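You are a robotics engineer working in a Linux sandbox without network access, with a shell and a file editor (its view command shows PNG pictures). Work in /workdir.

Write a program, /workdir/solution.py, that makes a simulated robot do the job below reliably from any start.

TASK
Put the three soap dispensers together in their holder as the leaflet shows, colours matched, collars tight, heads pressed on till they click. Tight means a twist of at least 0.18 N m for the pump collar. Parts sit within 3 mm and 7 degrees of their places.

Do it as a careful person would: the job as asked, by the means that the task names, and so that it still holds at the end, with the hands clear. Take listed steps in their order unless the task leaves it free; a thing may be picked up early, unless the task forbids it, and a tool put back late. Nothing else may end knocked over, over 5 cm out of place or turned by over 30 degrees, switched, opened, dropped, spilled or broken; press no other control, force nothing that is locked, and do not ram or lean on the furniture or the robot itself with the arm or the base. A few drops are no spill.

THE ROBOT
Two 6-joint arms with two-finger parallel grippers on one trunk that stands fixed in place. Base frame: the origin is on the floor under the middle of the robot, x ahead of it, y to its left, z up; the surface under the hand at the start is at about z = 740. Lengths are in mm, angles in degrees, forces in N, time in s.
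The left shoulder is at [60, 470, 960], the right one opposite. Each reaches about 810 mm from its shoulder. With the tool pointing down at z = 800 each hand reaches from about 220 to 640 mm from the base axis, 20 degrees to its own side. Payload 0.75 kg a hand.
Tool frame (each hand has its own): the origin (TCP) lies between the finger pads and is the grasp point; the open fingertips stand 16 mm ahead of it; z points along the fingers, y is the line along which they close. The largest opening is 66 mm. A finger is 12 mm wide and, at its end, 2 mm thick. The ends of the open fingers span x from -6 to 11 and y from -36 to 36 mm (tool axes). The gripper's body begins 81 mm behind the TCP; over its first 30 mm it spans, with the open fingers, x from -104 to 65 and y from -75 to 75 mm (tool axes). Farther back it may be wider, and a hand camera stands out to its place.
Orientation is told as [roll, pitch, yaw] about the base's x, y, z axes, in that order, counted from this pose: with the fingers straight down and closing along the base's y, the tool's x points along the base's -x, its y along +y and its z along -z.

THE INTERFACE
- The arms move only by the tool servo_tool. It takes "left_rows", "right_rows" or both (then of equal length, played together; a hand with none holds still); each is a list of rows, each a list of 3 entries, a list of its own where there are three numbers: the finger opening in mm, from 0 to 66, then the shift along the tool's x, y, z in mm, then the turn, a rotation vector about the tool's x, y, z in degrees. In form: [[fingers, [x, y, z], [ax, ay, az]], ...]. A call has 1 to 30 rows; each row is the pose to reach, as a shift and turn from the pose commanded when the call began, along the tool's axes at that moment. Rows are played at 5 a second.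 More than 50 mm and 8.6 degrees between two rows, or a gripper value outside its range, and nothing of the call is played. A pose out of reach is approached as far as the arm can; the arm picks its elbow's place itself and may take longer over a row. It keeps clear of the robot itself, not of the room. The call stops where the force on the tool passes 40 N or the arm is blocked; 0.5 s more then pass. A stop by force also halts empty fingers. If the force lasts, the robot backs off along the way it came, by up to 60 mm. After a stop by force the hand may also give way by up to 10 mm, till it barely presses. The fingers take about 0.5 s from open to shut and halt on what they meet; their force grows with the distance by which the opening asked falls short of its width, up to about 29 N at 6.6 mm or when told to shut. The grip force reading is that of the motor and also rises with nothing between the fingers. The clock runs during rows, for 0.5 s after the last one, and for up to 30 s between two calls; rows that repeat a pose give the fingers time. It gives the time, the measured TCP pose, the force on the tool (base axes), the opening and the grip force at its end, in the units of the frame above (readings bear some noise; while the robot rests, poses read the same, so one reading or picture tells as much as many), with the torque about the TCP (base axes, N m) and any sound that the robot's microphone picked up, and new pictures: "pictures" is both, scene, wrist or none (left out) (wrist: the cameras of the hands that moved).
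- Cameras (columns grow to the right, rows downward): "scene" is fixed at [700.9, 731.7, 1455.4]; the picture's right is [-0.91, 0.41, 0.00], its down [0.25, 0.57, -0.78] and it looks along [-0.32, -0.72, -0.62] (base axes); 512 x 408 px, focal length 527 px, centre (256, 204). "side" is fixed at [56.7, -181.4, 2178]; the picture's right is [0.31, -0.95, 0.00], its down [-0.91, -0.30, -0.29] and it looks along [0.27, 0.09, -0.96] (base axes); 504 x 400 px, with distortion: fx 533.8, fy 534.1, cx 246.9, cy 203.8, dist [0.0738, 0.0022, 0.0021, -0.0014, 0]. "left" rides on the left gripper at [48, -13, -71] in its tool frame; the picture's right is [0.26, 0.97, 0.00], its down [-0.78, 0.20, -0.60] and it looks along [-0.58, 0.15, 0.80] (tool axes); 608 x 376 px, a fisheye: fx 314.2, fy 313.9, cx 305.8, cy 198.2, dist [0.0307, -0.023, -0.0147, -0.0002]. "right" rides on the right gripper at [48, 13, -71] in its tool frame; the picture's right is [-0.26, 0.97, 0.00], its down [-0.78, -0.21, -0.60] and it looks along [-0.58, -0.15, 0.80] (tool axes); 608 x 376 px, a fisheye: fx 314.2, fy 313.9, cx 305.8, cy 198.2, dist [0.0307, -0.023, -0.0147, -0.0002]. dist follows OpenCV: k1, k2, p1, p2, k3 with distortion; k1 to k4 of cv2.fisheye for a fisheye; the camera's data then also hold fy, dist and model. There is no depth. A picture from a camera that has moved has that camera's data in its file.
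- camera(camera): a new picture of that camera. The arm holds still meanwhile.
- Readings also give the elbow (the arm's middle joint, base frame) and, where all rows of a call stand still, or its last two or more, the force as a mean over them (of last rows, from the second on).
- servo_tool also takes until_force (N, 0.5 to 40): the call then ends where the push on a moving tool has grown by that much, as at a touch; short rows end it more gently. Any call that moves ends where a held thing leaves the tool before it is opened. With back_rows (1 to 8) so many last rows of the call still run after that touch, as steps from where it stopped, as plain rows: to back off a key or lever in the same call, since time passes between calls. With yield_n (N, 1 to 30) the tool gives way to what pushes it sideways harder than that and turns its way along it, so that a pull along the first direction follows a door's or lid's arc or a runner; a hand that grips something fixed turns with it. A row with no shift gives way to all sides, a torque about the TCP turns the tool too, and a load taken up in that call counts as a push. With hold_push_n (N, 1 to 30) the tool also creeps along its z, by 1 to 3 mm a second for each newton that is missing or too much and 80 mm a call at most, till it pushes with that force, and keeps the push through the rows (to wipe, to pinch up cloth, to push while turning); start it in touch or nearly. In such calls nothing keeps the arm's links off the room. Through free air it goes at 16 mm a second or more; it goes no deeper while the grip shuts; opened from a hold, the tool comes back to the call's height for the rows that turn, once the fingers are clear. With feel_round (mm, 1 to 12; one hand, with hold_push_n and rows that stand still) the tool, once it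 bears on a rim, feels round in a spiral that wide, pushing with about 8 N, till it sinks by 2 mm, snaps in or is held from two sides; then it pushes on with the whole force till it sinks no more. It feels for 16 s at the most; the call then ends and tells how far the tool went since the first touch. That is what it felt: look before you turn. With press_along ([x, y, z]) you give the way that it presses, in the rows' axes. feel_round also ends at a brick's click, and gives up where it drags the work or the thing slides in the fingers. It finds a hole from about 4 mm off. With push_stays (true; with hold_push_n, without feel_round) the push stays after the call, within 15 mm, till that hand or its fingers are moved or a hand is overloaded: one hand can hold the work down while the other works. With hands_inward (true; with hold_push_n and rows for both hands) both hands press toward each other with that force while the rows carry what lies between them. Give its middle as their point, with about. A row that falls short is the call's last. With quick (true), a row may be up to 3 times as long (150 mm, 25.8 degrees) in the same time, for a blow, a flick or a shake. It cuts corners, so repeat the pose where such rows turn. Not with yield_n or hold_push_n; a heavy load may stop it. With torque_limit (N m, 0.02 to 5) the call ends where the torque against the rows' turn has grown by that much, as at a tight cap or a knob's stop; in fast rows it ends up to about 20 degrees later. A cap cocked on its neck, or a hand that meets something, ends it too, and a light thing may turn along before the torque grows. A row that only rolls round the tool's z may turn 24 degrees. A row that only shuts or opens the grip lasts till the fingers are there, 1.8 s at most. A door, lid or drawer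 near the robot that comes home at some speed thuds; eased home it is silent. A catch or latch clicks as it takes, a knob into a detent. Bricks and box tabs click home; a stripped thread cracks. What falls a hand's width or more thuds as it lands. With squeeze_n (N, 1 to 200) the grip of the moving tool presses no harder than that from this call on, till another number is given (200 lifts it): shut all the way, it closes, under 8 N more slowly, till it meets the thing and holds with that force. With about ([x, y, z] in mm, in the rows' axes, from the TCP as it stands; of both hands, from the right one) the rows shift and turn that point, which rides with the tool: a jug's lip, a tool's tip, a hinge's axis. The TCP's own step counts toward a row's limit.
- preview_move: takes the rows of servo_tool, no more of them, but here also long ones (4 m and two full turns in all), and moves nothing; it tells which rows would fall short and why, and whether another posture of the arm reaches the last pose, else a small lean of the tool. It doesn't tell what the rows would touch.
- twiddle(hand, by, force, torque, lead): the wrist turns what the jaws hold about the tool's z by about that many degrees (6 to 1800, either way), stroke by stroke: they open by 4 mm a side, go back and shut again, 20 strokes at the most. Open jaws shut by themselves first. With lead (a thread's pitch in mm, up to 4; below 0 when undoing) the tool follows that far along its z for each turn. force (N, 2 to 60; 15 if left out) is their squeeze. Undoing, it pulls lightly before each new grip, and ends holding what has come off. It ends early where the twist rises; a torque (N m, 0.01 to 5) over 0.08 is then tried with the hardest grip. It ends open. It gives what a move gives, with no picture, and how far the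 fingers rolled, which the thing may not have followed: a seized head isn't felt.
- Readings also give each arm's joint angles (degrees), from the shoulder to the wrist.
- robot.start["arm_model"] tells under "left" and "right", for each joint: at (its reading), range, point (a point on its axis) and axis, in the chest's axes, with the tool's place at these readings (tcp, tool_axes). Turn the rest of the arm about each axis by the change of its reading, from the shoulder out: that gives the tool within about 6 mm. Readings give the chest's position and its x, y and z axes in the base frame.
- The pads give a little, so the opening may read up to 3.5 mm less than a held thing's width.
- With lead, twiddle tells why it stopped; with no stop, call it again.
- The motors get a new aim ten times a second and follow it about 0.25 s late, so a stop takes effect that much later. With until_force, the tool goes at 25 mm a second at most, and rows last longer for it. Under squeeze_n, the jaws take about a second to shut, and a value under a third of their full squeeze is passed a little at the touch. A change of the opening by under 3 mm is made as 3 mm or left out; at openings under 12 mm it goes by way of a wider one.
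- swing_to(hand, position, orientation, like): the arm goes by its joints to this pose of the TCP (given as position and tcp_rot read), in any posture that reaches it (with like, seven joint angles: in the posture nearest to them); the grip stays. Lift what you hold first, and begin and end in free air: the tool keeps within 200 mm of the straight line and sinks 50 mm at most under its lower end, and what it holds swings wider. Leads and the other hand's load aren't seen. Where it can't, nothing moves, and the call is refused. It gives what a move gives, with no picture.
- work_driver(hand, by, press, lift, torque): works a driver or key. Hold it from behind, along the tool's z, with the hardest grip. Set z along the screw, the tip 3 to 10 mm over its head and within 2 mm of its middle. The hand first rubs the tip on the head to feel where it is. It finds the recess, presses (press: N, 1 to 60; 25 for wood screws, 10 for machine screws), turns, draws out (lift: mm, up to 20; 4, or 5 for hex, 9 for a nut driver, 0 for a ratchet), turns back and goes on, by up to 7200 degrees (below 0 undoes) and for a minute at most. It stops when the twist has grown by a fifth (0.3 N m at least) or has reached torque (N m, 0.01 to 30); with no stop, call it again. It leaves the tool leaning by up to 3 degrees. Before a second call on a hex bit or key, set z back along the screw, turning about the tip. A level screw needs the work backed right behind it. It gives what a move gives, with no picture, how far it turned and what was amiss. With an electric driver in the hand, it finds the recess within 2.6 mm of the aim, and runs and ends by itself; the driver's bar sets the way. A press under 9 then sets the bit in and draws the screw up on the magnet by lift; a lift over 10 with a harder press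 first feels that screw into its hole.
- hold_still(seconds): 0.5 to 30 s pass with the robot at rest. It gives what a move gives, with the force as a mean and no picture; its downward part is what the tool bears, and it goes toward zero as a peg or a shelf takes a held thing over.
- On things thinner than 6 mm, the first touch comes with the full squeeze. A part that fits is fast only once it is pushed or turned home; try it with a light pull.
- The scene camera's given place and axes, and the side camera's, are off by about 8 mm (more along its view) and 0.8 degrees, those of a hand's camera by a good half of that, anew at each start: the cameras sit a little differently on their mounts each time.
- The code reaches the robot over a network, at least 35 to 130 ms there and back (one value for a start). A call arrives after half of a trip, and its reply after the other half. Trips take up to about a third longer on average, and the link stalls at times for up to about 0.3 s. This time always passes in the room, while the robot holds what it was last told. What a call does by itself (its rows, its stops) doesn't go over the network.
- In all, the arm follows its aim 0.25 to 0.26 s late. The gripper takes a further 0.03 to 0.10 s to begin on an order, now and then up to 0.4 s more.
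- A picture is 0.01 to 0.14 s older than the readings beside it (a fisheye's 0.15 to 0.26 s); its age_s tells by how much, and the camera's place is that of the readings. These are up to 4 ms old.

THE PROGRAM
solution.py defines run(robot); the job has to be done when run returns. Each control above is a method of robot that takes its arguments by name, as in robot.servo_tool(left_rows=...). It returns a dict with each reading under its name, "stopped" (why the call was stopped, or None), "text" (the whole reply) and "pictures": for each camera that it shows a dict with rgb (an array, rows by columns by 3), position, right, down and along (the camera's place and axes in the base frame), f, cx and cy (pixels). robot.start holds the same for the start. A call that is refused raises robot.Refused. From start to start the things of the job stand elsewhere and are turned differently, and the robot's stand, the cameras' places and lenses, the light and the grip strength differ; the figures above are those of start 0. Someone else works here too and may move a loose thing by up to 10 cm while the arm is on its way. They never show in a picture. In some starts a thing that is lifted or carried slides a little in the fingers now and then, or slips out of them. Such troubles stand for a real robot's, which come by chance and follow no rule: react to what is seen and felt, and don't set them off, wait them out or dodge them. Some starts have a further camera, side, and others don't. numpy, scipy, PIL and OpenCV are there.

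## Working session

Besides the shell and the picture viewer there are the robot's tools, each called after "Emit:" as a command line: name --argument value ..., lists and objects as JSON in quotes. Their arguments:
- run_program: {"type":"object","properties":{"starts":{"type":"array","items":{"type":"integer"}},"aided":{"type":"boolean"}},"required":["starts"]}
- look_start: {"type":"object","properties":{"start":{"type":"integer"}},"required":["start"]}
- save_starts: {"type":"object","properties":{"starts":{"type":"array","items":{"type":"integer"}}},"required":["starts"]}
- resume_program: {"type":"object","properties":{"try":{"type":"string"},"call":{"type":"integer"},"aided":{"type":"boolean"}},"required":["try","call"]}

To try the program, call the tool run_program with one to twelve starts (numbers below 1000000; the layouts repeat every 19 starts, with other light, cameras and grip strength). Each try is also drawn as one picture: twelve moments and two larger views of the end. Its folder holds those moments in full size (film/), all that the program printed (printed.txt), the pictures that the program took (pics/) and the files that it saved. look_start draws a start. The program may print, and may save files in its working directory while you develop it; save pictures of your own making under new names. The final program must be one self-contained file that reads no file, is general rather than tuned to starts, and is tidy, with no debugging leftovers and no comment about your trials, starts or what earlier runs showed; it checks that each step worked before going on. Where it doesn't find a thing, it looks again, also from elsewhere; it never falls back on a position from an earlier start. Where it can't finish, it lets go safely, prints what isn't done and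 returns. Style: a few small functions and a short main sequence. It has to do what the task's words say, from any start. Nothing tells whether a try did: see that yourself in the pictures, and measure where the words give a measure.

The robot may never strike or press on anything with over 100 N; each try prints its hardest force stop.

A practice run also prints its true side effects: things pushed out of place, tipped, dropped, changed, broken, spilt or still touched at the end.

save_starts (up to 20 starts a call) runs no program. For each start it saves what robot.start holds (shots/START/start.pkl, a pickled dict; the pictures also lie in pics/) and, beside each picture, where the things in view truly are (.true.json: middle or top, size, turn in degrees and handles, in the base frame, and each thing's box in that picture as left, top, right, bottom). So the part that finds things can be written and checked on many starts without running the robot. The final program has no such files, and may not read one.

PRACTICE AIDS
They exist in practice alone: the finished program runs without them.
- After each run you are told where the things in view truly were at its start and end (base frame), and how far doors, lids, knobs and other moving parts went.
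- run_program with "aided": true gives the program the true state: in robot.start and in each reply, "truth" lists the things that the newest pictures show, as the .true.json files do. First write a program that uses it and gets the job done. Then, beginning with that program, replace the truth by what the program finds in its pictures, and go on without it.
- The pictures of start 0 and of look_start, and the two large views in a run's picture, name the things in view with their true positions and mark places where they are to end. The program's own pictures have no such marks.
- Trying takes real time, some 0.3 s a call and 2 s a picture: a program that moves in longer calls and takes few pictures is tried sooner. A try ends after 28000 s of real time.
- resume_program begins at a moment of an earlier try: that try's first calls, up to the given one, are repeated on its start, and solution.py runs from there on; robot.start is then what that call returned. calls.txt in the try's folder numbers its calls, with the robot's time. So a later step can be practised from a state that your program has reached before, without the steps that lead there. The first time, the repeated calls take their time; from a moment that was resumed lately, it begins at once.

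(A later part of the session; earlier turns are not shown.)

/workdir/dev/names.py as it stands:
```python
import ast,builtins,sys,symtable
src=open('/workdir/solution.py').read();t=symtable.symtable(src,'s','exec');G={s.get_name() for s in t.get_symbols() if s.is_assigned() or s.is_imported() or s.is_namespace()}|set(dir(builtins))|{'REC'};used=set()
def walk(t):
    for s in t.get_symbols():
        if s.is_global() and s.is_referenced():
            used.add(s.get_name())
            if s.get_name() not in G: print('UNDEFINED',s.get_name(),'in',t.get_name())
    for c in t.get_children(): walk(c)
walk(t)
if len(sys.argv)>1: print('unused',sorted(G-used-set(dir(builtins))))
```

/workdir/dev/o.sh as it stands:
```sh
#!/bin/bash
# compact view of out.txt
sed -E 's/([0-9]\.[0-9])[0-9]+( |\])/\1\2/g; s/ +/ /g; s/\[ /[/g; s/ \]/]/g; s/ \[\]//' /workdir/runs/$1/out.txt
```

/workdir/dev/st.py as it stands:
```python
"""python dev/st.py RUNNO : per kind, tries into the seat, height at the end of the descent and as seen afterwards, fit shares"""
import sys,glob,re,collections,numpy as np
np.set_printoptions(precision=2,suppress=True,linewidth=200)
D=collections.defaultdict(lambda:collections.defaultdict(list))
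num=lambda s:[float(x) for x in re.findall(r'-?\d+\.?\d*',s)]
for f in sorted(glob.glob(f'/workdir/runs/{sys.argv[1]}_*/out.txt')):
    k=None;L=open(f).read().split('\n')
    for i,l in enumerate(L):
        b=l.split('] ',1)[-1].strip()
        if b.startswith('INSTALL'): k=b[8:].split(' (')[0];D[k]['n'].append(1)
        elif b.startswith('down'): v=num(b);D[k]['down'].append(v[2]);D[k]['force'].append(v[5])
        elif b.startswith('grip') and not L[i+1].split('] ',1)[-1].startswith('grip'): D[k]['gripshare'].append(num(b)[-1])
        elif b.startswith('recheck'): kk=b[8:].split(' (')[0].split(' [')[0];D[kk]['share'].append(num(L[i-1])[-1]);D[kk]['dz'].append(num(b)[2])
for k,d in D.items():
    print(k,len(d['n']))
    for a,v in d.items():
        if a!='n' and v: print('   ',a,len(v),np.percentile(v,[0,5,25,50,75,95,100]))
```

```bash
cd /workdir; ls; wc -l src/*.py; cat dev/mk.sh; cat dev/rec.py; dev/o.sh 026_start44 | grep -n TROUBLE; python dev/st.py 026
```

```text
__pycache__
dev
ds
pics
runs
shots
solution.py
src
start0
v
  108 src/a_geom.py
  198 src/b_arm.py
   69 src/c_shape.py
  100 src/d_parts.py
  174 src/e_view.py
   42 src/f_calib.py
   62 src/g_find.py
  161 src/h_bench.py
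  245 src/i_plan.py
  250 src/j_skill.py
  119 src/k_main.py
 1528 total
#!/bin/bash
cd /workdir; cat src/*.py > solution.py; [ -n "$1" ] && cat dev/rec.py "$@" >> solution.py; python -m py_compile solution.py
python dev/names.py
import pickle as _pickle
class Recorder:
    def __init__(s,robot):
        s._r=robot; s.start=robot.start; s.Refused=robot.Refused; s._f=open('log.pkl','wb'); s.n=0; s.truth=[]; s._dump('start',{},robot.start); global REC; REC=s
    def _dump(s,name,kw,r):
        if s._f.tell()>30e6: s._f=open(f'log{s.n:05d}.pkl','wb')
        _pickle.dump(dict(n=s.n,name=name,kw=kw,r={k:(v if k!='pictures' else {c:{a:(b if a!='rgb' else cv2.imencode('.png',b)[1]) for a,b in p.items()} for c,p in v.items()}) for k,v in r.items()}),s._f); s._f.flush()
        s.truth=r.get('truth') or s.truth
        s.clock=r.get('clock',getattr(s,'__dict__').get('clock',0))
    def note(s,**kw): _pickle.dump(dict(n=s.n,name='note',**kw),s._f); s._f.flush()
    def __getattr__(s,name):
        def call(**kw):
            s.n+=1; r=getattr(s._r,name)(**kw); s._dump(name,kw,r); s.last=r; return r
        return call
def say(*a):
    with open('out.txt','a') as f, np.printoptions(precision=1,suppress=True,linewidth=200): print(f'[{REC.n} {REC.clock:.0f}]',*[round(x,2) if isinstance(x,float) else x for x in a],file=f)
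def snap(b):
    S=dict(arms=[{k:v for k,v in a.__dict__.items() if k not in('robot','load')} for a in b.arms],loads=[b.parts.index(a.load) if a.load else None for a in b.arms],holder=b.holder.pose,parts=[{k:v for k,v in p.__dict__.items() if k!='shape'} for p in b.parts],
        fix=[(f.pose,'RACK' if f.shape is RACK else 'STAND' if f.shape is STAND else f.shape.points) for f in b.fixtures.values()],
        rest={k:v for k,v in b.__dict__.items() if k not in('arms','holder','parts','fixtures','sightings','given_up')})
    _pickle.dump(S,open(f'snap{REC.n}.pkl','wb'))
def restore(robot,run,n):
    S=_pickle.load(open(f'/workdir/runs/{run}/snap{n}.pkl','rb'));b=Bench.__new__(Bench);b.given_up=[];b.__dict__.update(S['rest']);b.arms=[]
    b.holder=Thing(HOLDER,S['holder'],'white','holder');b.parts=[Part(s,y) for s in SEATS for y in POCKETS]
    for d,l in zip(S['arms'],S['loads']):
        a=Arm.__new__(Arm);a.__dict__.update(d);a.robot,a.load=robot,None if l is None else b.parts[l];b.arms.append(a)
    for p,d in zip(b.parts,S['parts']): p.__dict__.update(d)
    b.fixtures=[Thing(globals()[x] if isinstance(x,str) else Shape(x,spacing=25),pose) for pose,x in S['fix']];b.fixtures={f.shape:f for f in b.fixtures}
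    REC.n=n
    return b
def tell(bench,part):
    T=[t for t in REC.truth if part.name.split(' (')[0] in t['name']];H=[t for t in REC.truth if 'holder' in t['name']]
    if T and H:
        t=min(T,key=lambda t:norm(t['centre']-part.middle));h=shift(*H[0]['centre'][:2],740)@turn('z',H[0]['yaw'])
        say('TRUE',t['name'],place(inv(h),t['centre']),t['foot_top_z'],wrap(t['yaw']-H[0]['yaw']),t['tilt'])

def _safe(f):
    def g(*a):
        try: f(*a)
        except Exception as e: say('HOOK',repr(e))
    return g
snap,tell=_safe(snap),_safe(tell)
912:[928 1494] TROUBLE out of the left arm's reach 
holder 0
    share 127 [0.77 0.9  0.97 0.98 0.99 1.   1.  ]
    dz 127 [-2.1  -1.17 -0.2   0.    0.2   0.7   2.  ]
bottle 38
    share 167 [0.66 0.81 0.92 0.98 1.   1.   1.  ]
    dz 167 [-3.7  -1.97 -1.   -0.6  -0.2   0.37  1.5 ]
    gripshare 59 [0.7  0.77 0.87 0.91 0.93 0.99 1.  ]
    down 51 [-1.6  -1.15 -0.55 -0.1  18.3  19.8  22.1 ]
    force 51 [ 2.3   6.35  7.85  9.   10.35 12.9  15.  ]
pump insert 36
    share 72 [0.71 0.92 0.96 0.98 1.   1.   1.  ]
    dz 72 [-0.3 -0.1  0.  -0.   0.2  0.4  1.1]
    gripshare 36 [0.76 0.81 0.9  0.92 0.94 0.95 0.95]
    down 36 [-1.5  -0.97  0.1   0.4   0.85  1.82  3.3 ]
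    force 36 [ 5.6   6.78  8.67 10.3  11.03 13.03 15.4 ]
collar 37
    share 154 [0.75 0.83 0.91 0.96 1.   1.   1.  ]
    dz 154 [-0.9  -0.43 -0.2   0.    0.1   0.4   0.7 ]
    gripshare 36 [0.83 0.85 0.88 0.9  0.92 0.97 0.98]
    down 36 [ 7.4   8.35  9.    9.4   9.9  11.07 11.6 ]
    force 36 [ 6.1   6.95  9.1  10.2  11.2  12.5  14.6 ]
pump head 73
    share 191 [0.7  0.85 0.91 0.96 0.99 1.   1.  ]
    dz 191 [-6.1 -0.8 -0.3 -0.1  0.1  0.5  3.2]
    gripshare 47 [0.72 0.8  0.89 0.91 0.94 0.97 0.99]
    down 36 [ 4.2   4.9   5.57  5.95  6.75  8.93 10.  ]
    force 36 [ 5.8   7.    8.4  10.   10.83 12.93 14.7 ]
name plate 37
    share 104 [0.39 0.91 0.97 1.   1.   1.   1.  ]
    dz 104 [-1.2  -0.5   0.    0.2   0.3   0.98  4.  ]
    gripshare 68 [0.67 0.7  0.76 0.82 0.94 1.   1.  ]
    down 51 [-0.3  -0.2   0.2   0.3  10.05 12.25 17.  ]
    force 51 [ 6.2   7.1   8.4   9.5  11.   14.75 20.2 ]
None 0
    gripshare 18 [0.84 0.88 0.94 0.97 0.98 1.   1.  ]
```

```bash
cd /workdir; cat src/a_geom.py src/b_arm.py src/c_shape.py src/d_parts.py
```

```text
"""Put three soap dispensers together in their holder.

The arms calibrate themselves against the holder, find every part by fitting its shape to the
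hand cameras' pictures, and follow the leaflet: bottles, inserts, collars, heads, name plates.
Lengths are in mm, angles in degrees, poses are 4 x 4 matrices in the base frame.
"""
import copy
import functools
import itertools

import cv2
import numpy as np
from numpy.linalg import inv, norm
from scipy import ndimage
from scipy.optimize import least_squares
from scipy.spatial import ConvexHull
from scipy.spatial.transform import Rotation

TABLE_Z = 740.0
TABLE_MIDDLE, TABLE_HALF = np.array([520, 0]), np.array([310, 700])
TABLE_COLOUR = np.array([100, 64, 63], np.float32)
PLATFORM_X, PLATFORM_Z = 185.0, 836.0  # front edge of the stand that bears the arms
UP = np.array([0.0, 0.0, 1.0])


class Trouble(RuntimeError):
    """A step did not work."""


def altered(original, **changes):
    changed = copy.copy(original)
    vars(changed).update(changes)
    return changed


# ---------------------------------------------------------------- geometry

def shift(x=0.0, y=0.0, z=0.0):
    pose = np.eye(4)
    pose[:3, 3] = x, y, z
    return pose


def turn(axis, degrees):
    """The turn about 'x', 'y' or 'z', for one angle or an array of them."""
    angle = np.radians(degrees)
    i, j = {"x": (1, 2), "y": (2, 0), "z": (0, 1)}[axis]
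    pose = np.tile(np.eye(4), np.shape(angle) + (1, 1))
    pose[..., i, i] = pose[..., j, j] = np.cos(angle)
    pose[..., j, i], pose[..., i, j] = np.sin(angle), -np.sin(angle)
    return pose


def from_twist(numbers):
    pose = shift(*numbers[:3])
    pose[:3, :3] = cv2.Rodrigues(np.radians(numbers[3:]))[0]
    return pose


def twist(pose):
    """Shift and rotation vector of a pose."""
    rotation = Rotation.from_matrix(pose[..., :3, :3]).as_rotvec(degrees=True)
    return np.concatenate([pose[..., :3, 3], rotation], -1)


def place(pose, points):
    return np.asarray(points) @ pose[:3, :3].T + pose[:3, 3]


def unit(vectors):
    return vectors / (norm(vectors, axis=-1, keepdims=True) + 1e-12)


def wrap(degrees, period=360.0):
    return (degrees + period / 2) % period - period / 2


def heading(vector):
    return np.degrees(np.arctan2(vector[..., 1], vector[..., 0]))


def lean(pose):
    """Angle between a pose's z and the vertical line."""
    return np.degrees(np.arccos(np.minimum(abs(pose[..., 2, 2]), 1)))


def raised(pose, height):
    return shift(z=height) @ pose


def erect(pose):
    return shift(*pose[:3, 3]) @ turn("z", heading(pose[:3, 0]))


def flat(pose):
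    return raised(erect(pose), TABLE_Z - pose[2, 3])


def jiggled(pose):
    """A few poses around this one, as far off as a thing may be set down."""
    return [shift(x, y) @ pose @ turn("z", x * y / 12) for x in (-6, 6) for y in (-6, 6)]


def spun(pose, step, period=360):
    """A pose turned about the vertical in steps."""
    return turn("z", np.arange(0, period, step)) @ pose


# ---------------------------------------------------------------- arms

JOINT_AXES = "zyyzyz"
LINKS = np.array([[0, 0, 0], [59.55, 0, 300], [0, 0, 300], [0, 0, 0], [0, 0, 0], [0, 0, 199.8]])
JOINT_RANGE = np.array([[-120, -35, 29, -80, 18, -168], [120, 68, 155, 80, 121, 168]])
STIFFNESS = np.array([75, 265, 240, 50, 140, 50]) * 1000 * np.pi / 180  # N mm per degree
FRICTION = np.array([0.35, 0.7, 0.4, 0.12, 0.05, 0.3])  # how far the joints trail their aims
STEERING = np.array([0.3, 0, 0, 1, 1, 0])  # the joints that answer best to small changes
ROLL = np.eye(6)[5]
DOWN = turn("y", 180)
OPEN = 66.0


def link_frames(shoulder, joints):
    frame, frames = shift(*shoulder), []
    for k, axis in enumerate(JOINT_AXES):
        frame = frame @ turn(axis, joints[..., k]) @ shift(*LINKS[k])
        frames.append(frame)
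    return frames


def solve_joints(shoulder, pose):
    """Joint angles for one tool pose or many, elbow up; NaN where it is out of reach."""
    wrist = pose[..., :3, 3] - LINKS[5, 2] * pose[..., :3, 2] - shoulder
    span, upper, fore = norm(wrist, axis=-1), norm(LINKS[1]), LINKS[2, 2]
    crank = np.arctan2(LINKS[1, 0], LINKS[1, 2])
    with np.errstate(invalid="ignore"):
        elbow = np.arccos((span ** 2 - upper ** 2 - fore ** 2) / (2 * upper * fore)) + crank
        rise = np.arccos((span ** 2 + upper ** 2 - fore ** 2) / (2 * upper * span)) + crank
    lift = np.arccos(wrist[..., 2] / span) - rise
    forearm = turn("z", heading(wrist)) @ turn("y", np.degrees(lift + elbow))
    hand = np.swapaxes(forearm, -1, -2) @ pose
    bend = np.arccos(np.clip(hand[..., 2, 2], -1, 1))
    roll = np.arctan2(hand[..., 2, 1], -hand[..., 2, 0])
    return np.stack([heading(wrist), np.degrees(lift), np.degrees(elbow),
                     heading(hand[..., :, 2]), np.degrees(bend), np.degrees(roll)], -1)


def sag(joints):
    """How far the joints give under the arm's own weight."""
    upper, fore = np.sin(np.radians([joints[..., 1:2] + 11, joints[..., 1:2] + joints[..., 2:3]]))
    return upper * [0, 1, 0, 0, 0, 0] + fore * [0, 0.5, 0.67, 0, 0, 0]


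def in_range(joints, slack=0.0):
    return ((joints > JOINT_RANGE[0] - slack) & (joints < JOINT_RANGE[1] + slack)).all(-1)


class Arm:
    """One arm, moved in true poses: joint offsets, friction and softness are allowed for."""

    def __init__(self, robot, side):
        self.robot, self.side = robot, side
        start = robot.start
        self.shoulder = np.add(start["chest position"], start["arm_model"][side]["point"][1])
        self.offsets = np.zeros(6)
        self.opening, self.load, self.grip, self.clicked = OPEN, None, None, False
        self.gains = np.ones(3, np.float32)
        self.read(start)
        self.rest()
        self.eye = self.nominal_eye = inv(self.reading) @ camera_pose(start["pictures"][side])

    def forward(self, joints):
        return link_frames(self.shoulder, joints)[-1]

    def solve(self, pose):
        return solve_joints(self.shoulder, pose)

    @property
    def joints(self):
        return self.motors + self.offsets

    @property
    def aim(self):
        return self.motor_aim + self.offsets

    @property
    def pose(self):
        return self.forward(self.joints)

    def carried(self, tool):
        return [self.load.at(tool @ inv(self.grip))] if self.load else []

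    def read(self, reply):
        roll, pitch, yaw = reply[f"{self.side}_tcp_rot"]
        self.reading = (shift(*reply[f"{self.side}_position"])
                        @ turn("z", yaw) @ turn("y", pitch) @ turn("x", roll) @ DOWN)
        self.motors = self.solve(self.reading)
        self.width = reply[f"{self.side}_gripper_width"]
        self.force = np.array(reply[f"{self.side}_wrist_force"])
        self.torque = np.array(reply[f"{self.side}_torque"])
        self.clicked |= any(sound in str(reply.get("heard")) for sound in ("snap", "click"))
        return reply

    def rest(self):
        """Take it that the arm aims at where it stands, as it does after a stop."""
        self.motor_aim, self.lead = self.motors, np.zeros(6)

    def levers(self, joints, tip=np.eye(4)):
        """How far a point of the tool shifts for a radian of each joint."""
        frames = link_frames(self.shoulder, joints)
        pivots = [shift(*self.shoulder)] + frames[:-1]
        return np.array([np.cross(pivot[:3, "xyz".index(axis)], (frames[-1] @ tip - pivot)[:3, 3])
                         for pivot, axis in zip(pivots, JOINT_AXES)])

    def give(self, joints, force):
        """How far beyond these angles the motors must aim for the tool to push with a force."""
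        return self.levers(joints) @ force / STIFFNESS

    def send(self, steps, **options):
        rows = [[self.opening, step[:3], step[3:]] for step in steps.tolist()]
        try:
            return self.read(self.robot.servo_tool(**{f"{self.side}_rows": rows}, **options))
        except self.robot.Refused as refusal:
            raise Trouble(f"the {self.side} arm refused a move: {refusal}") from refusal

    def play(self, aims):
        """Aim at these joint angles, row by row."""
        if np.isnan(aims).any():
            raise Trouble(f"out of the {self.side} arm's reach")
        for first in range(0, len(aims), 30):
            motors = np.array([self.aim, *aims[first:first + 30]]) - self.offsets
            poses = self.forward(motors - sag(motors))
            reply = self.send(twist(inv(poses[0]) @ poses[1:]))
            self.motor_aim = motors[-1]
            if reply["stopped"] or "out of reach" in reply["text"]:
                self.rest()
                raise Trouble(f"the {self.side} arm stopped: {reply['stopped'] or 'out of reach'}")

    def line(self, start, goal, speed):
        """Joint angles, one set a row, that take the tool straight to the goal and ease it in."""
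        first, last = self.solve(start), self.solve(goal)
        if np.isnan(first + last).any():
            raise Trouble(f"out of the {self.side} arm's reach")
        for count in itertools.count(3):
            share = np.linspace(0, 1, count + 1)[:, None]
            share = share ** 2 * (3 - 2 * share)
            swung = first + share * (last - first)
            poses = self.forward(swung)
            poses[:, :3, 3] = start[:3, 3] + share * (goal - start)[:3, 3]
            path = self.solve(poses) if in_range(self.solve(poses), 8).all() else swung
            steps = twist(inv(self.forward(path[:-1])) @ self.forward(path[1:]))
            if norm(steps[:, :3], axis=1).max() < speed / 5 and norm(steps[:, 3:], axis=1).max() < 7:
                return path

    def move(self, *goals, speed=190.0):
        """Go through poses in free air, leading each joint by its friction, and learn from where it ends."""
        legs = [self.line(start, goal, speed)[1:] for start, goal in zip((self.pose,) + goals, goals)
                if not np.allclose(start, goal)]
        path, aims = np.concatenate([[self.joints]] + legs), [self.joints + self.lead]
        for before, joints in zip(path, path[1:]):
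            change = np.clip(2 * (joints - before), -0.7 * FRICTION, 0.7 * FRICTION)
            self.lead = np.clip(self.lead + change, -FRICTION, FRICTION)
            aims.append(joints + self.lead)
        self.play(aims + 2 * aims[-1:])
        self.motor_aim = self.motor_aim + 0.25 * np.clip(self.joints - path[-1], -1.5, 1.5)

    def glide(self, goal, way=-UP, steer=0.5, patience=0):
        """Creep along a way to the goal, steering onto its line by the wrist, unless something holds the tool up."""
        tip, lag = inv(self.grip) if self.load else PAD, 0.0
        for _ in range(60):
            error = ((goal - self.pose) @ tip)[:3, 3]
            ahead = error @ way
            patience -= ahead < 0.8
            say("    g", ahead, error - ahead * way, lag, self.force)
            held_up = lag + min(self.force[2], 9) > 13
            if held_up or ahead < 0.8 and (patience < 0 or norm(error - ahead * way) < 0.6):
                if steer: say("   glided", 0, ahead, norm(error - ahead * way), lag)
                return
            pace = np.clip(ahead / 4, 1.5, 5) * (ahead >= 0.8)
            levers = STEERING[:, None] * self.levers(self.joints, tip) @ (np.eye(3) - np.outer(way, way))
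            swerve = STEERING * (levers @ np.linalg.solve(levers.T @ levers + 1600 * np.eye(3), error))
            aim = self.solve(shift(*pace * way) @ self.forward(self.aim)) + steer * np.degrees(swerve)
            self.play([(self.aim + 3 * aim) / 4, aim])
            advance = ahead - ((goal - self.pose) @ tip)[:3, 3] @ way
            lag = max(0, lag + pace - 2 * advance)

    def fingers(self, opening):
        self.opening, self.clicked = float(min(opening, OPEN)), False
        self.send(np.zeros((3, 6)))

    def look(self):
        return View(self, self.send(np.zeros((1, 6)), pictures="wrist")["pictures"][self.side])

    def lookout(self, bearing, reach, tilt, roll):
        """A pose high over the table; the bearing counts toward the other arm."""
        inward = 1 if self.side == "right" else -1
        return (shift(*self.shoulder[:2], TABLE_Z + 260) @ turn("z", inward * bearing) @ shift(reach)
                @ turn("y", -tilt) @ turn("x", inward * roll / 3) @ turn("z", inward * roll) @ DOWN)


def camera_pose(picture):
    pose = shift(*picture["position"])
    axes = np.column_stack([picture["right"], picture["down"], picture["along"]])
    pose[:3, :3] = Rotation.from_matrix(axes).as_matrix()
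    return pose


# ---------------------------------------------------------------- shapes

def block(xs, ys, zs, bevel=0.0):
    corners = np.array(list(itertools.product(xs, ys, zs)), float)
    inward = np.sign(corners.mean(0) - corners) * bevel
    return np.concatenate([corners + inward * (1 - axis) for axis in np.eye(3)])


def lathe(*profile):
    """The corners of a round solid, from pairs of radius and height."""
    return np.concatenate([turn("z", np.arange(0, 360, 15))[:, :3, :3] @ [r, 0, z] for r, z in profile])


def rectangle(x0, x1, y0, y1, z):
    return np.array([[x0, y0, z], [x1, y0, z], [x1, y1, z], [x0, y1, z]], float)


def edge_marks(start, end, outward, face, other_face, spacing):
    count = int(np.ceil(norm(end - start) / spacing))
    return [[start + (end - start) * (k + 0.5) / count, unit(end - start), outward, face, other_face]
            for k in range(count)]


class Shape:
    """Convex solids, with marks along their edges.

    A mark holds a point, the edge's direction, the way out of the solid and the two faces' normals.
    A shape with rims is known in pictures by these outlines of its top faces, any other by its silhouette.
    """

    def __init__(self, *solids, rims=(), spacing=4.0):
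        self.solids, marks, rim_marks = [], [], []
        for corners in solids:
            hull = ConvexHull(corners)
            self.solids.append(np.unique(hull.equations.round(5), axis=0))
            for one, neighbours in enumerate(hull.neighbors):
                for other in neighbours[neighbours > one]:
                    faces = hull.equations[[one, other], :3]
                    if faces[0] @ faces[1] < 0.9999:
                        ends = corners[np.intersect1d(hull.simplices[one], hull.simplices[other])]
                        marks += edge_marks(*ends, faces.sum(0), *faces, spacing)
        for rim in rims:
            for start, end in zip(rim, np.roll(rim, -1, 0)):
                rim_marks += edge_marks(start, end, np.cross(end - start, UP), UP, 0 * UP, spacing)
        self.corners = np.unique(np.concatenate(solids), axis=0)
        self.points = np.concatenate([np.array(marks)[:, 0], self.corners])
        self.marks, self.rimmed = np.array(rim_marks or marks), bool(rims)
        self.middle = (self.points.min(0) + self.points.max(0)) / 2
        self.radius = norm(self.points - self.middle, axis=1).max()

    def above(self, level):
        """The same shape, known in pictures only by its marks above a level."""
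        return altered(self, marks=self.marks[self.marks[:, 0, 2] >= level])

    def distance(self, points):
        return np.min([(planes[:, :3] @ points.T + planes[:, 3:]).max(0) for planes in self.solids], 0)

    def hides(self, eye, points, margin):
        """Which points lie behind the solids, grown by the margin, as seen from the eye."""
        hidden, rays = np.zeros(len(points), bool), points - eye
        near = norm(np.cross(unit(rays), self.middle - eye), axis=1) < self.radius + margin + 1
        for planes in self.solids if near.any() else []:
            slope = planes[:, :3] @ rays[near].T + 1e-9
            share = (margin - planes[:, 3] - planes[:, :3] @ eye)[:, None] / slope
            enters = np.where(slope < 0, share, 0).max(0, initial=0)
            hidden[near] |= enters < np.where(slope > 0, share, 1).min(0, initial=1)
        return hidden


# ---------------------------------------------------------------- the parts and the hands

POCKETS = {"orange": -80, "green": 0, "blue": 80}
HOLDER = Shape(
    block((-125, 125), (-22, 50), (0, 34)), block((-125, 125), (-50, 50), (0, 22)),
    rims=[rectangle(-125, 125, -22, 50, 34), rectangle(-125, 125, -50, -21, 22)]
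    + [rectangle(x - 26.75, x + 26.75, -13, 40.5, 34)[::-1] for x in POCKETS.values()]
    + [rectangle(x - 23.15, x + 23.15, -42.2, -34.2, 22)[::-1] for x in POCKETS.values()], spacing=7)
BOTTLE = Shape(block((-24.8, 24.8), (-24.8, 24.8), (0, 72), 2.3), lathe((13, 70), (13, 89.7)))
INSERT = Shape(lathe((2.7, 0), (2.7, 35)), lathe((2.7, 31.7), (9.5, 46), (9.5, 71)), lathe((12.7, 70.2), (12.7, 72)),
               lathe((6.5, 71), (6.5, 85.3)), lathe((3, 85), (3, 101.8)), spacing=3)
COLLAR = Shape(lathe((17.1, 0), (17.1, 17)), rims=[lathe((17.1, 17)), lathe((7.1, 17))[::-1]], spacing=3)
SPOUT = block((-4.2, 4.2), (-33.3, 0), (11.4, 18), 0.8)
HEAD = Shape(lathe((11.9, 0), (11.9, 17.7), (10.4, 19.2)), SPOUT, spacing=2.5)
PLATE = Shape(block((-21.85, 21.85), (-2.85, 2.85), (0.15, 33.85), 0.6), spacing=2.5)
RACK = Shape(block((-73, 73), (-21, 21), (0, 81)), block((-79, 79), (-38, 38), (0, 7)), spacing=8)
STAND = Shape(block((-99, 99), (-20, 20), (0, 14)), spacing=8)
PERIODS = {HOLDER: 360, BOTTLE: 90, INSERT: 15, COLLAR: 15, HEAD: 360, PLATE: 180}  # of their symmetry

WEDGE = np.concatenate([rectangle(-1.6, 8.4, -0.1, 1.7, 15.6), rectangle(-30.4, 24.4, 8, 37.1, -65)])
KNUCKLE = place(shift(20, 0, -58) @ turn("x", -90), lathe((11.5, 7.5), (11.5, 27)))
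FINGERS = {side: Shape(WEDGE * [1, side, 1], KNUCKLE * [1, side, 1]) for side in (1, -1)}
PALM = Shape(block((-18, 22), (-76, 76), (-86, -60)), block((-28, 36), (-38, 38), (-220, -80)),
             block((-109, 0), (-24, 24), (-132, -82)), block((30, 66), (-25, 25), (-92, -68)), spacing=8)
FINGERTIPS = Shape(*[(WEDGE + [0, OPEN / 2, 0]) * [1, side, 1] for side in (1, -1)], spacing=2).above(-32)


class Thing:
    def __init__(self, shape, pose=None, colour=None, name=None):
        self.shape, self.pose, self.colour, self.name = shape, pose, colour, name

    @property
    def middle(self):
        return place(self.pose, self.shape.middle)

    def at(self, pose):
        return Thing(self.shape, pose, self.colour, self.name)

    def gap(self, others, enough=30.0):
        """The distance to the nearest of the other things, up to what is enough."""
        for other in others:
            if norm(self.middle - other.middle) < self.shape.radius + other.shape.radius + enough:
                between = inv(other.pose) @ self.pose
                enough = min(enough, other.shape.distance(place(between, self.shape.points)).min(),
                             self.shape.distance(place(inv(between), other.shape.points)).min())
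        return enough


PLATFORM = Thing(Shape(block((0, PLATFORM_X), (-620, 620), (TABLE_Z, PLATFORM_Z)), spacing=20), np.eye(4))


def fingers_at(tool, width):
    return [Thing(shape, tool @ shift(y=side * width / 2)) for side, shape in FINGERS.items()]


def hand_at(tool, width):
    return fingers_at(tool, width) + [Thing(PALM, tool)]


PAD = shift(2.5, 0, 10)  # where the fingers bear on a part


def grips(height, width, yaws, tilts, cost=0.0, spot=(0, 0)):
    """Ways to hold a part: the tool's pose in its frame, the width between the fingers and a cost."""
    return [(shift(*spot, height) @ turn("z", yaw) @ turn("y", -tilt) @ DOWN @ inv(PAD), width, cost + (tilt / 25) ** 2)
            for yaw in yaws for tilt in tilts]


def clear_of(solid, holds):
    thing = Thing(Shape(solid), np.eye(4))
    return [hold for hold in holds if thing.gap(fingers_at(*hold[:2])) > -0.5]


STRAIGHT = 0.1  # a grip that costs less than this is from straight above
MAKESHIFT = 4.0  # a grip that costs this much will move a part, but not fit it
ROUND = range(0, 360, 15)
GRIPS = {
    BOTTLE: grips(58, 50, range(0, 360, 90), range(-40, 61, 10)) + grips(82, 26, ROUND, range(0, 51, 10), MAKESHIFT),
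    INSERT: grips(83, 13, ROUND, range(0, 61, 10)),
    COLLAR: grips(9.5, 34, ROUND, range(0, 51, 10)),
    HEAD: clear_of(SPOUT, grips(10.5, 24, range(0, 360, 10), range(0, 51, 10)))
    + grips(13.5, 45, (0, 180), range(0, 51, 10), 2 * MAKESHIFT, (0, -10.7)),
    PLATE: grips(27, 44, (90, 270), range(-10, 51, 5)),  # tilted farther back, the camera sees it edge on
    HOLDER: [hold for x in (-40, 40) for hold in grips(21, 26.5, (90, 270), range(-30, 31, 10), 0, (x, 14))],
}
SLOT_GRIPS = [grip for grip, _, cost in GRIPS[PLATE] if grip[1, 2] > 0.4 and cost < MAKESHIFT]  # clear of the pumps
SEATS = {BOTTLE: (13.75, 10), INSERT: (13.75, 30), COLLAR: (13.75, 88), HEAD: (13.75, 122), PLATE: (-38.2, 10)}
DEPTHS = {BOTTLE: 24, INSERT: 71, COLLAR: 45, HEAD: 11, PLATE: 12}  # of the straight way into the seat
# Heights over its seat at which a part meets the rim, may be let go, and comes to rest by its own weight.
ENTRIES = {BOTTLE: (24, 12, 0), INSERT: (62, 8, 0), COLLAR: (14, 17, 9), HEAD: (10, 11.5, 8), PLATE: (12, 6, 0)}
NAMES = {BOTTLE: "bottle", INSERT: "pump insert", COLLAR: "collar", HEAD: "pump head", PLATE: "name plate"}


class Part(Thing):
    def __init__(self, shape, bay):
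        super().__init__(shape, None, "grey" if shape in (INSERT, COLLAR) else bay, f"{NAMES[shape]} ({bay})")
        self.bay, self.seat = bay, shift(POCKETS[bay], *SEATS[shape])
        self.done, self.clicked, self.mishaps = False, False, 0
```

```bash
cd /workdir; cat src/e_view.py src/f_calib.py src/g_find.py
```

```text
# ---------------------------------------------------------------- pictures

TONES = {
    "orange": lambda rgb: rgb @ [0.6, 0.2, -1.2],
    "green": lambda rgb: rgb @ [-0.8, 1.4, -0.8],
    "blue": lambda rgb: rgb @ [-1, 0, 0.8],
    "white": lambda rgb: rgb.min(-1),
    "grey": lambda rgb: 2 * rgb.min(-1) - 1.25 * rgb.max(-1),
    "black": lambda rgb: -rgb.max(-1),
}
HUES = {  # ranges of log(red / green), log(green / blue) and brightness
    "orange": ((0.33, 0.52, 50), (2, 3, 999)),
    "green": ((-2, 0.07, 25), (-0.08, 2, 999)),
    "blue": ((-2, -2, 25), (-0.12, -0.22, 999)),
    "table": ((0.24, -0.1, 30), (0.6, 0.13, 180)),
    **dict.fromkeys(("white", "grey"), ((-0.17, -0.15, 58), (0.14, 0.19, 999))),
}
EDGE_STEP = 3.5


class View:
    """A hand camera's picture, with the arm's state at the time."""

    def __init__(self, arm, picture):
        self.arm, self.motors = arm, arm.motors
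        self.in_hand = fingers_at(np.eye(4), arm.width) + arm.carried(np.eye(4))
        self.rgb = cv2.GaussianBlur(picture["rgb"].astype(np.float32), (0, 0), 0.8)
        self.focal = np.array([picture["f"], picture["fy"]])
        self.centre = np.array([picture["cx"], picture["cy"]]) - 0.5
        self.angles = np.linspace(0, 1.2, 240)
        self.radii = self.angles * np.polyval([*picture["dist"][3::-1], 1], self.angles ** 2)
        self.rgb *= self.white_balance()

    def white_balance(self):
        """Gains that give the table its known colour."""
        warm, yellow = self.hues()
        table = (warm > 0.27) & (warm < 0.6) & (abs(yellow - 0.05) < 0.15)
        if table.mean() > 0.15:
            self.arm.gains = TABLE_COLOUR / np.median(self.rgb[table], axis=0)
        return self.arm.gains

    def hues(self):
        r, g, b = np.log(self.rgb + 8).transpose(2, 0, 1)
        return r - g, g - b

    def mask(self, colour):
        return cv2.inRange(np.dstack([*self.hues(), self.rgb.max(2)]), *HUES[colour])

    @functools.cache
    def blobs(self, colour):
        """The outlines, in pixels, of the patches of a colour."""
        mask = cv2.morphologyEx(self.mask(colour), cv2.MORPH_OPEN, np.ones((3, 3)))
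        outlines = cv2.findContours(mask, cv2.RETR_EXTERNAL, cv2.CHAIN_APPROX_SIMPLE)[0]
        return [outline[:, 0] for outline in outlines if cv2.contourArea(outline) > 60]

    @property
    def tool(self):
        return self.arm.forward(self.motors + self.arm.offsets)

    @property
    def pose(self):
        return self.tool @ self.arm.eye

    def pixels(self, points):
        """Where points, given in the camera's frame, lie in the picture."""
        angle = np.arctan2(norm(points[..., :2], axis=-1), points[..., 2])
        radius = np.interp(angle, self.angles, self.radii)[..., None]
        return unit(points[..., :2]) * radius * self.focal + self.centre

    def rays(self, pixels):
        flat = (pixels - self.centre) / self.focal
        angle = np.interp(norm(flat, axis=-1), self.radii, self.angles)[..., None]
        return np.concatenate([unit(flat) * np.sin(angle), np.cos(angle)], -1)

    def frames(self, points):
        """Which points, given in the camera's frame, fall inside the picture."""
        pixels, size = self.pixels(points), np.array(self.rgb.shape[1::-1])
        return ((pixels > 4) & (pixels < size - 5)).all(-1) & (unit(points)[..., 2] > 0.52)

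    def shows(self, points, things):
        """Which points, given in the camera's frame, are in the picture and behind no finger or thing."""
        shown, camera, tool = self.frames(points), self.pose, self.tool
        for thing in things + [thing.at(tool @ thing.pose) for thing in self.in_hand]:
            local = inv(thing.pose) @ camera
            shown &= ~thing.shape.hides(local[:3, 3], place(local, points), 0.7)
        return shown

    def outline(self, shape, pose, things):
        """The marks of a shape that show as edges: their points, and the outward normals in the camera's frame."""
        seen = inv(self.pose) @ pose
        eye = inv(seen)[:3, 3]
        facing = np.einsum("mfi,mi->mf", shape.marks[:, 3:], eye - shape.marks[:, 0]) > 0
        points, along, outward = shape.marks[facing[:, 0] != facing[:, 1], :3].transpose(1, 0, 2)
        normals = unit(np.cross(points - eye, along))
        normals *= np.sign((normals * outward).sum(1, keepdims=True))
        probes = points + 0.2 * UP if shape.rimmed else eye + 3 * (points + 0.6 * normals - eye)
        shown = ~shape.hides(eye, probes, 0) & self.shows(place(seen, points), things)
        return points[shown], normals[shown] @ seen[:3, :3].T

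    def edges(self, colour, points, normals, reach):
        """How many pixels outward from each point the colour ends; NaN where no such edge is near."""
        steps = np.arange(-reach - 1, reach + 1.1, 0.5)
        rays = unit(points)[:, None] + normals[:, None] * steps[:, None] / self.focal[0]
        rgb = cv2.remap(self.rgb, self.pixels(rays).astype(np.float32), None, cv2.INTER_LINEAR,
                        borderMode=cv2.BORDER_REPLICATE)
        tone = TONES[colour](rgb)
        fall, steps = tone[:, :-2] - tone[:, 2:], steps[2:-2]
        if colour == "grey":  # it may be darker or lighter than what lies behind it
            fall = abs(fall) * (tone[:, :-2] > 0)
        before, here, after = fall[:, :-2], fall[:, 1:-1], fall[:, 2:]
        peaks = (here >= before) & (here > after) & (here > EDGE_STEP)
        merit = peaks * np.minimum(here, 5 * EDGE_STEP) * np.exp(-(steps / reach) ** 2)
        exact = steps + 0.25 * (before - after) / np.minimum(before - 2 * here + after, -1e-6)
        return np.where(peaks.any(1), exact[np.arange(len(points)), merit.argmax(1)], np.nan)


def fit(thing, views, others, frame, spread, reaches=(14, 10, 6, 4, 2.5, 2.5)):
    """Move a pose until the thing's outline lies on the pictures' edges.

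    The spread tells how far it may be off, as shifts and turns in the given frame.
    Returns the pose and the share of the outline that lies on edges, which is low if little of it shows.
    """
    change, pose, misses = np.zeros(6), thing.pose, np.zeros(0)
    for reach in reaches:
        slopes, misses = [np.zeros((0, 6))], [np.zeros(0)]
        for view in views:
            points, normals = view.outline(thing.shape, pose, others)
            if len(points):
                seen = place(inv(view.pose) @ pose, points)
                misses.append(view.edges(thing.colour, seen, normals, reach))
                normals = normals @ (inv(frame) @ view.pose)[:3, :3].T
                lever = np.radians(np.cross(place(inv(frame) @ pose, points) - change[:3], normals))
                slopes.append(np.hstack([normals, lever]) * view.focal[0] / norm(seen, axis=1)[:, None])
        slopes, misses = np.concatenate(slopes), np.concatenate(misses)
        found, step, prior = ~np.isnan(misses), np.zeros(6), np.diag(reach / np.square(spread))
        for _ in range(6):
            weights = 1 / (1 + ((misses - slopes @ step)[found] / (reach / 4)) ** 2)
            weighted = slopes[found].T * weights
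            step = np.linalg.solve(weighted @ slopes[found] + prior, weighted @ misses[found] - prior @ change)
        change, misses = change + step, misses - slopes @ step
        pose = frame @ from_twist(change) @ inv(frame) @ thing.pose
    return pose, (abs(misses) < 1.5).sum() / max(len(misses), 20)


def extents(pixels):
    """Widths of a set of pixels in six directions, and its centre."""
    along = pixels @ turn("z", np.arange(0, 180, 30))[:, :2, 0].T
    return np.ptp(along, axis=-2), (along.min(-2) + along.max(-2))[..., [0, 3]] / 2


def guesses(thing, view, rests):
    """Poses at which a thing would cover a patch of its colour, each with how badly the sizes differ."""
    camera = view.pose

    def spot(pixel, height):
        ray = view.rays(pixel) @ camera[:3, :3].T
        return camera[:3, 3] + ray * (height - camera[2, 3]) / np.minimum(ray[..., 2:], -0.01)

    marks = thing.shape.marks[::3, 0]
    height = rests[:, 2:3] @ np.append(marks.mean(0), 1)
    for blob in view.blobs(thing.colour):
        widths, centre = extents(blob)
        target = spot(centre, height)
        if not (abs(target[:, :2] - TABLE_MIDDLE) < TABLE_HALF).all():
            continue
        poses = rests.copy()
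        poses[:, :2, 3] = (target - poses[:, :3, :3] @ marks.mean(0))[:, :2]
        seen = inv(camera) @ poses
        sizes, centres = extents(view.pixels(marks @ seen[:, :3, :3].transpose(0, 2, 1) + seen[:, None, :3, 3]))
        poses[:, :3, 3] += target - spot(centres, height)
        errors = (abs(sizes - widths).mean(1) + 2) / widths.mean()
        yield from [(errors[k], poses[k], view) for k in np.argsort(errors)[:4] if errors[k] < 0.45]


# ---------------------------------------------------------------- calibration

def calibrate_camera(arm, views):
    """Find how the camera sits on the hand from the open fingers' outline."""
    tries = [(*fit(Thing(FINGERTIPS, view.tool @ shift(x, y), "black"), [altered(view, in_hand=[])], [], view.pose,
                   (6, 6, 6, 0.3, 0.3, 0.3), (30, 20, 14, 10, 6, 4, 2.5, 2.5)), view)
             for view in views for x in (-4, 4) for y in (-4, 4)]
    changes = [twist(inv(arm.eye) @ inv(tool) @ view.pose) for tool, share, view in tries if share > 0.9]
    if not changes:
        raise Trouble(f"the {arm.side} camera does not show the fingers")
    arm.eye = arm.mount = arm.eye @ from_twist(np.median(changes, axis=0))


def sight_holder(view, guess):
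    """The holder's pose in the camera's frame, from this picture alone, or None."""
    holder = Thing(HOLDER, guess, "white")
    ranked = sorted(guesses(holder, view, spun(shift(z=TABLE_Z), 10)), key=lambda item: item[0])
    for start in [pose for _, pose, _ in ranked[:4]] if guess is None else [guess]:
        pose, share = fit(holder.at(start), [view], [], start, (20, 20, 10, 4, 4, 10),
                          (20, 14, 10, 8, 6, 4, 2.5, 2.5) if guess is None else (10, 6, 4, 2.5, 2.5))
        if share > 0.8 and len(view.outline(HOLDER, pose, [])[0]) > 0.45 * len(HOLDER.marks):
            return inv(view.pose) @ pose
    return None


def calibrate_joints(arms, sightings):
    """Set the joint offsets so that all sightings of the holder agree; returns the pose they agree on."""
    spread = np.repeat([0.6, 3, 0.7, 0.4], 3)
    weights = np.outer([300 / norm(seen[:3, 3]) for _, seen in sightings], [2, 2, 1.5, 5, 6, 7])

    def holders(numbers):
        for arm, own in zip(arms, numbers.reshape(2, -1) * spread):
            arm.offsets, arm.eye = own[:6], arm.mount @ from_twist(own[6:])
        return np.array([view.pose @ seen for view, seen in sightings])

    def errors(numbers):
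        poses = holders(numbers)
        return np.append(numbers, twist(inv(flat(poses.mean(0))) @ poses) * weights)

    return flat(holders(least_squares(errors, np.zeros(24), loss="soft_l1", max_nfev=25).x).mean(0))


# ---------------------------------------------------------------- finding things

RESTING = (15, 15, 0.7, 0.3, 0.3, 15)  # how far a pose may be off, in shifts and turns
PERCHED = (8, 8, 8, 4, 4, 15)


def upright(shape, foot=0.0):
    return spun(shift(z=TABLE_Z + foot), 15, PERIODS[shape])


def locate(thing, views, others, spread=RESTING, reaches=(14, 10, 6, 4, 2.5, 2.5)):
    return fit(thing, views, others, shift(*thing.middle), spread, reaches)


def track(thing, views, others):
    """The pose of a thing that may have shifted, risen or tilted a little, or None if it is gone."""
    for x, y in itertools.product((0, -7, 7), repeat=2):
        start = thing.at(shift(x, y) @ thing.pose)
        resting, share = locate(start, views, others)
        perched, perched_share = locate(start, views, others, PERCHED)
        say("   track", thing.name, x, y, share, perched_share)
        if max(share, perched_share) > 0.62:
            return perched if perched_share > share + 0.12 else resting
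    return None


def search(thing, views, others, rests):
    """The pose of a thing that the pictures bear out best, or None."""
    ranked = sorted((guess for view in views for guess in guesses(thing, view, rests)), key=lambda item: item[0])
    free = (guess for guess in ranked if thing.at(guess[1]).gap(others, 0) > -2.5)
    best, best_share = None, 0.68
    for _, pose, view in itertools.islice(free, 60):
        pose, share = locate(thing.at(pose), [view], others, reaches=(8, 5, 3, 2.5))
        if share > best_share and thing.at(pose).gap(others, 0) > -2.5:
            near = best_views(thing.at(pose), views, others)
            pose, _ = locate(thing.at(pose), near, others, reaches=(5, 3))
            share = np.mean([locate(thing.at(pose), [view], others, (0.7,) * 6, (3, 2.5))[1] for view in near] or [0])
            if share > best_share and len(near) > 1:
                best, best_share = pose, share
        if best_share > 0.93:
            break
    return best


def best_views(thing, views, others):
    """The pictures that show a thing best."""
    def worth(view):
        points = place(inv(view.pose) @ thing.pose, thing.shape.marks[::4, 0])
        shown = view.shows(points, others).mean() if view.frames(points).any() else 0
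        return (shown > 0.3) * shown / norm(points[0])

    worths = np.array([worth(view) for view in views])
    return [views[k] for k in np.argsort(-worths)[:4] if worths[k] > 0]


def carrier(shape, things):
    """The rack or stand in which these things are lined up."""
    spots = np.array([thing.pose[:3, 3] for thing in things])
    along = np.linalg.svd(spots - spots.mean(0))[2][0]
    return Thing(shape, shift(*spots.mean(0)[:2], TABLE_Z) @ turn("z", heading(along)))
```

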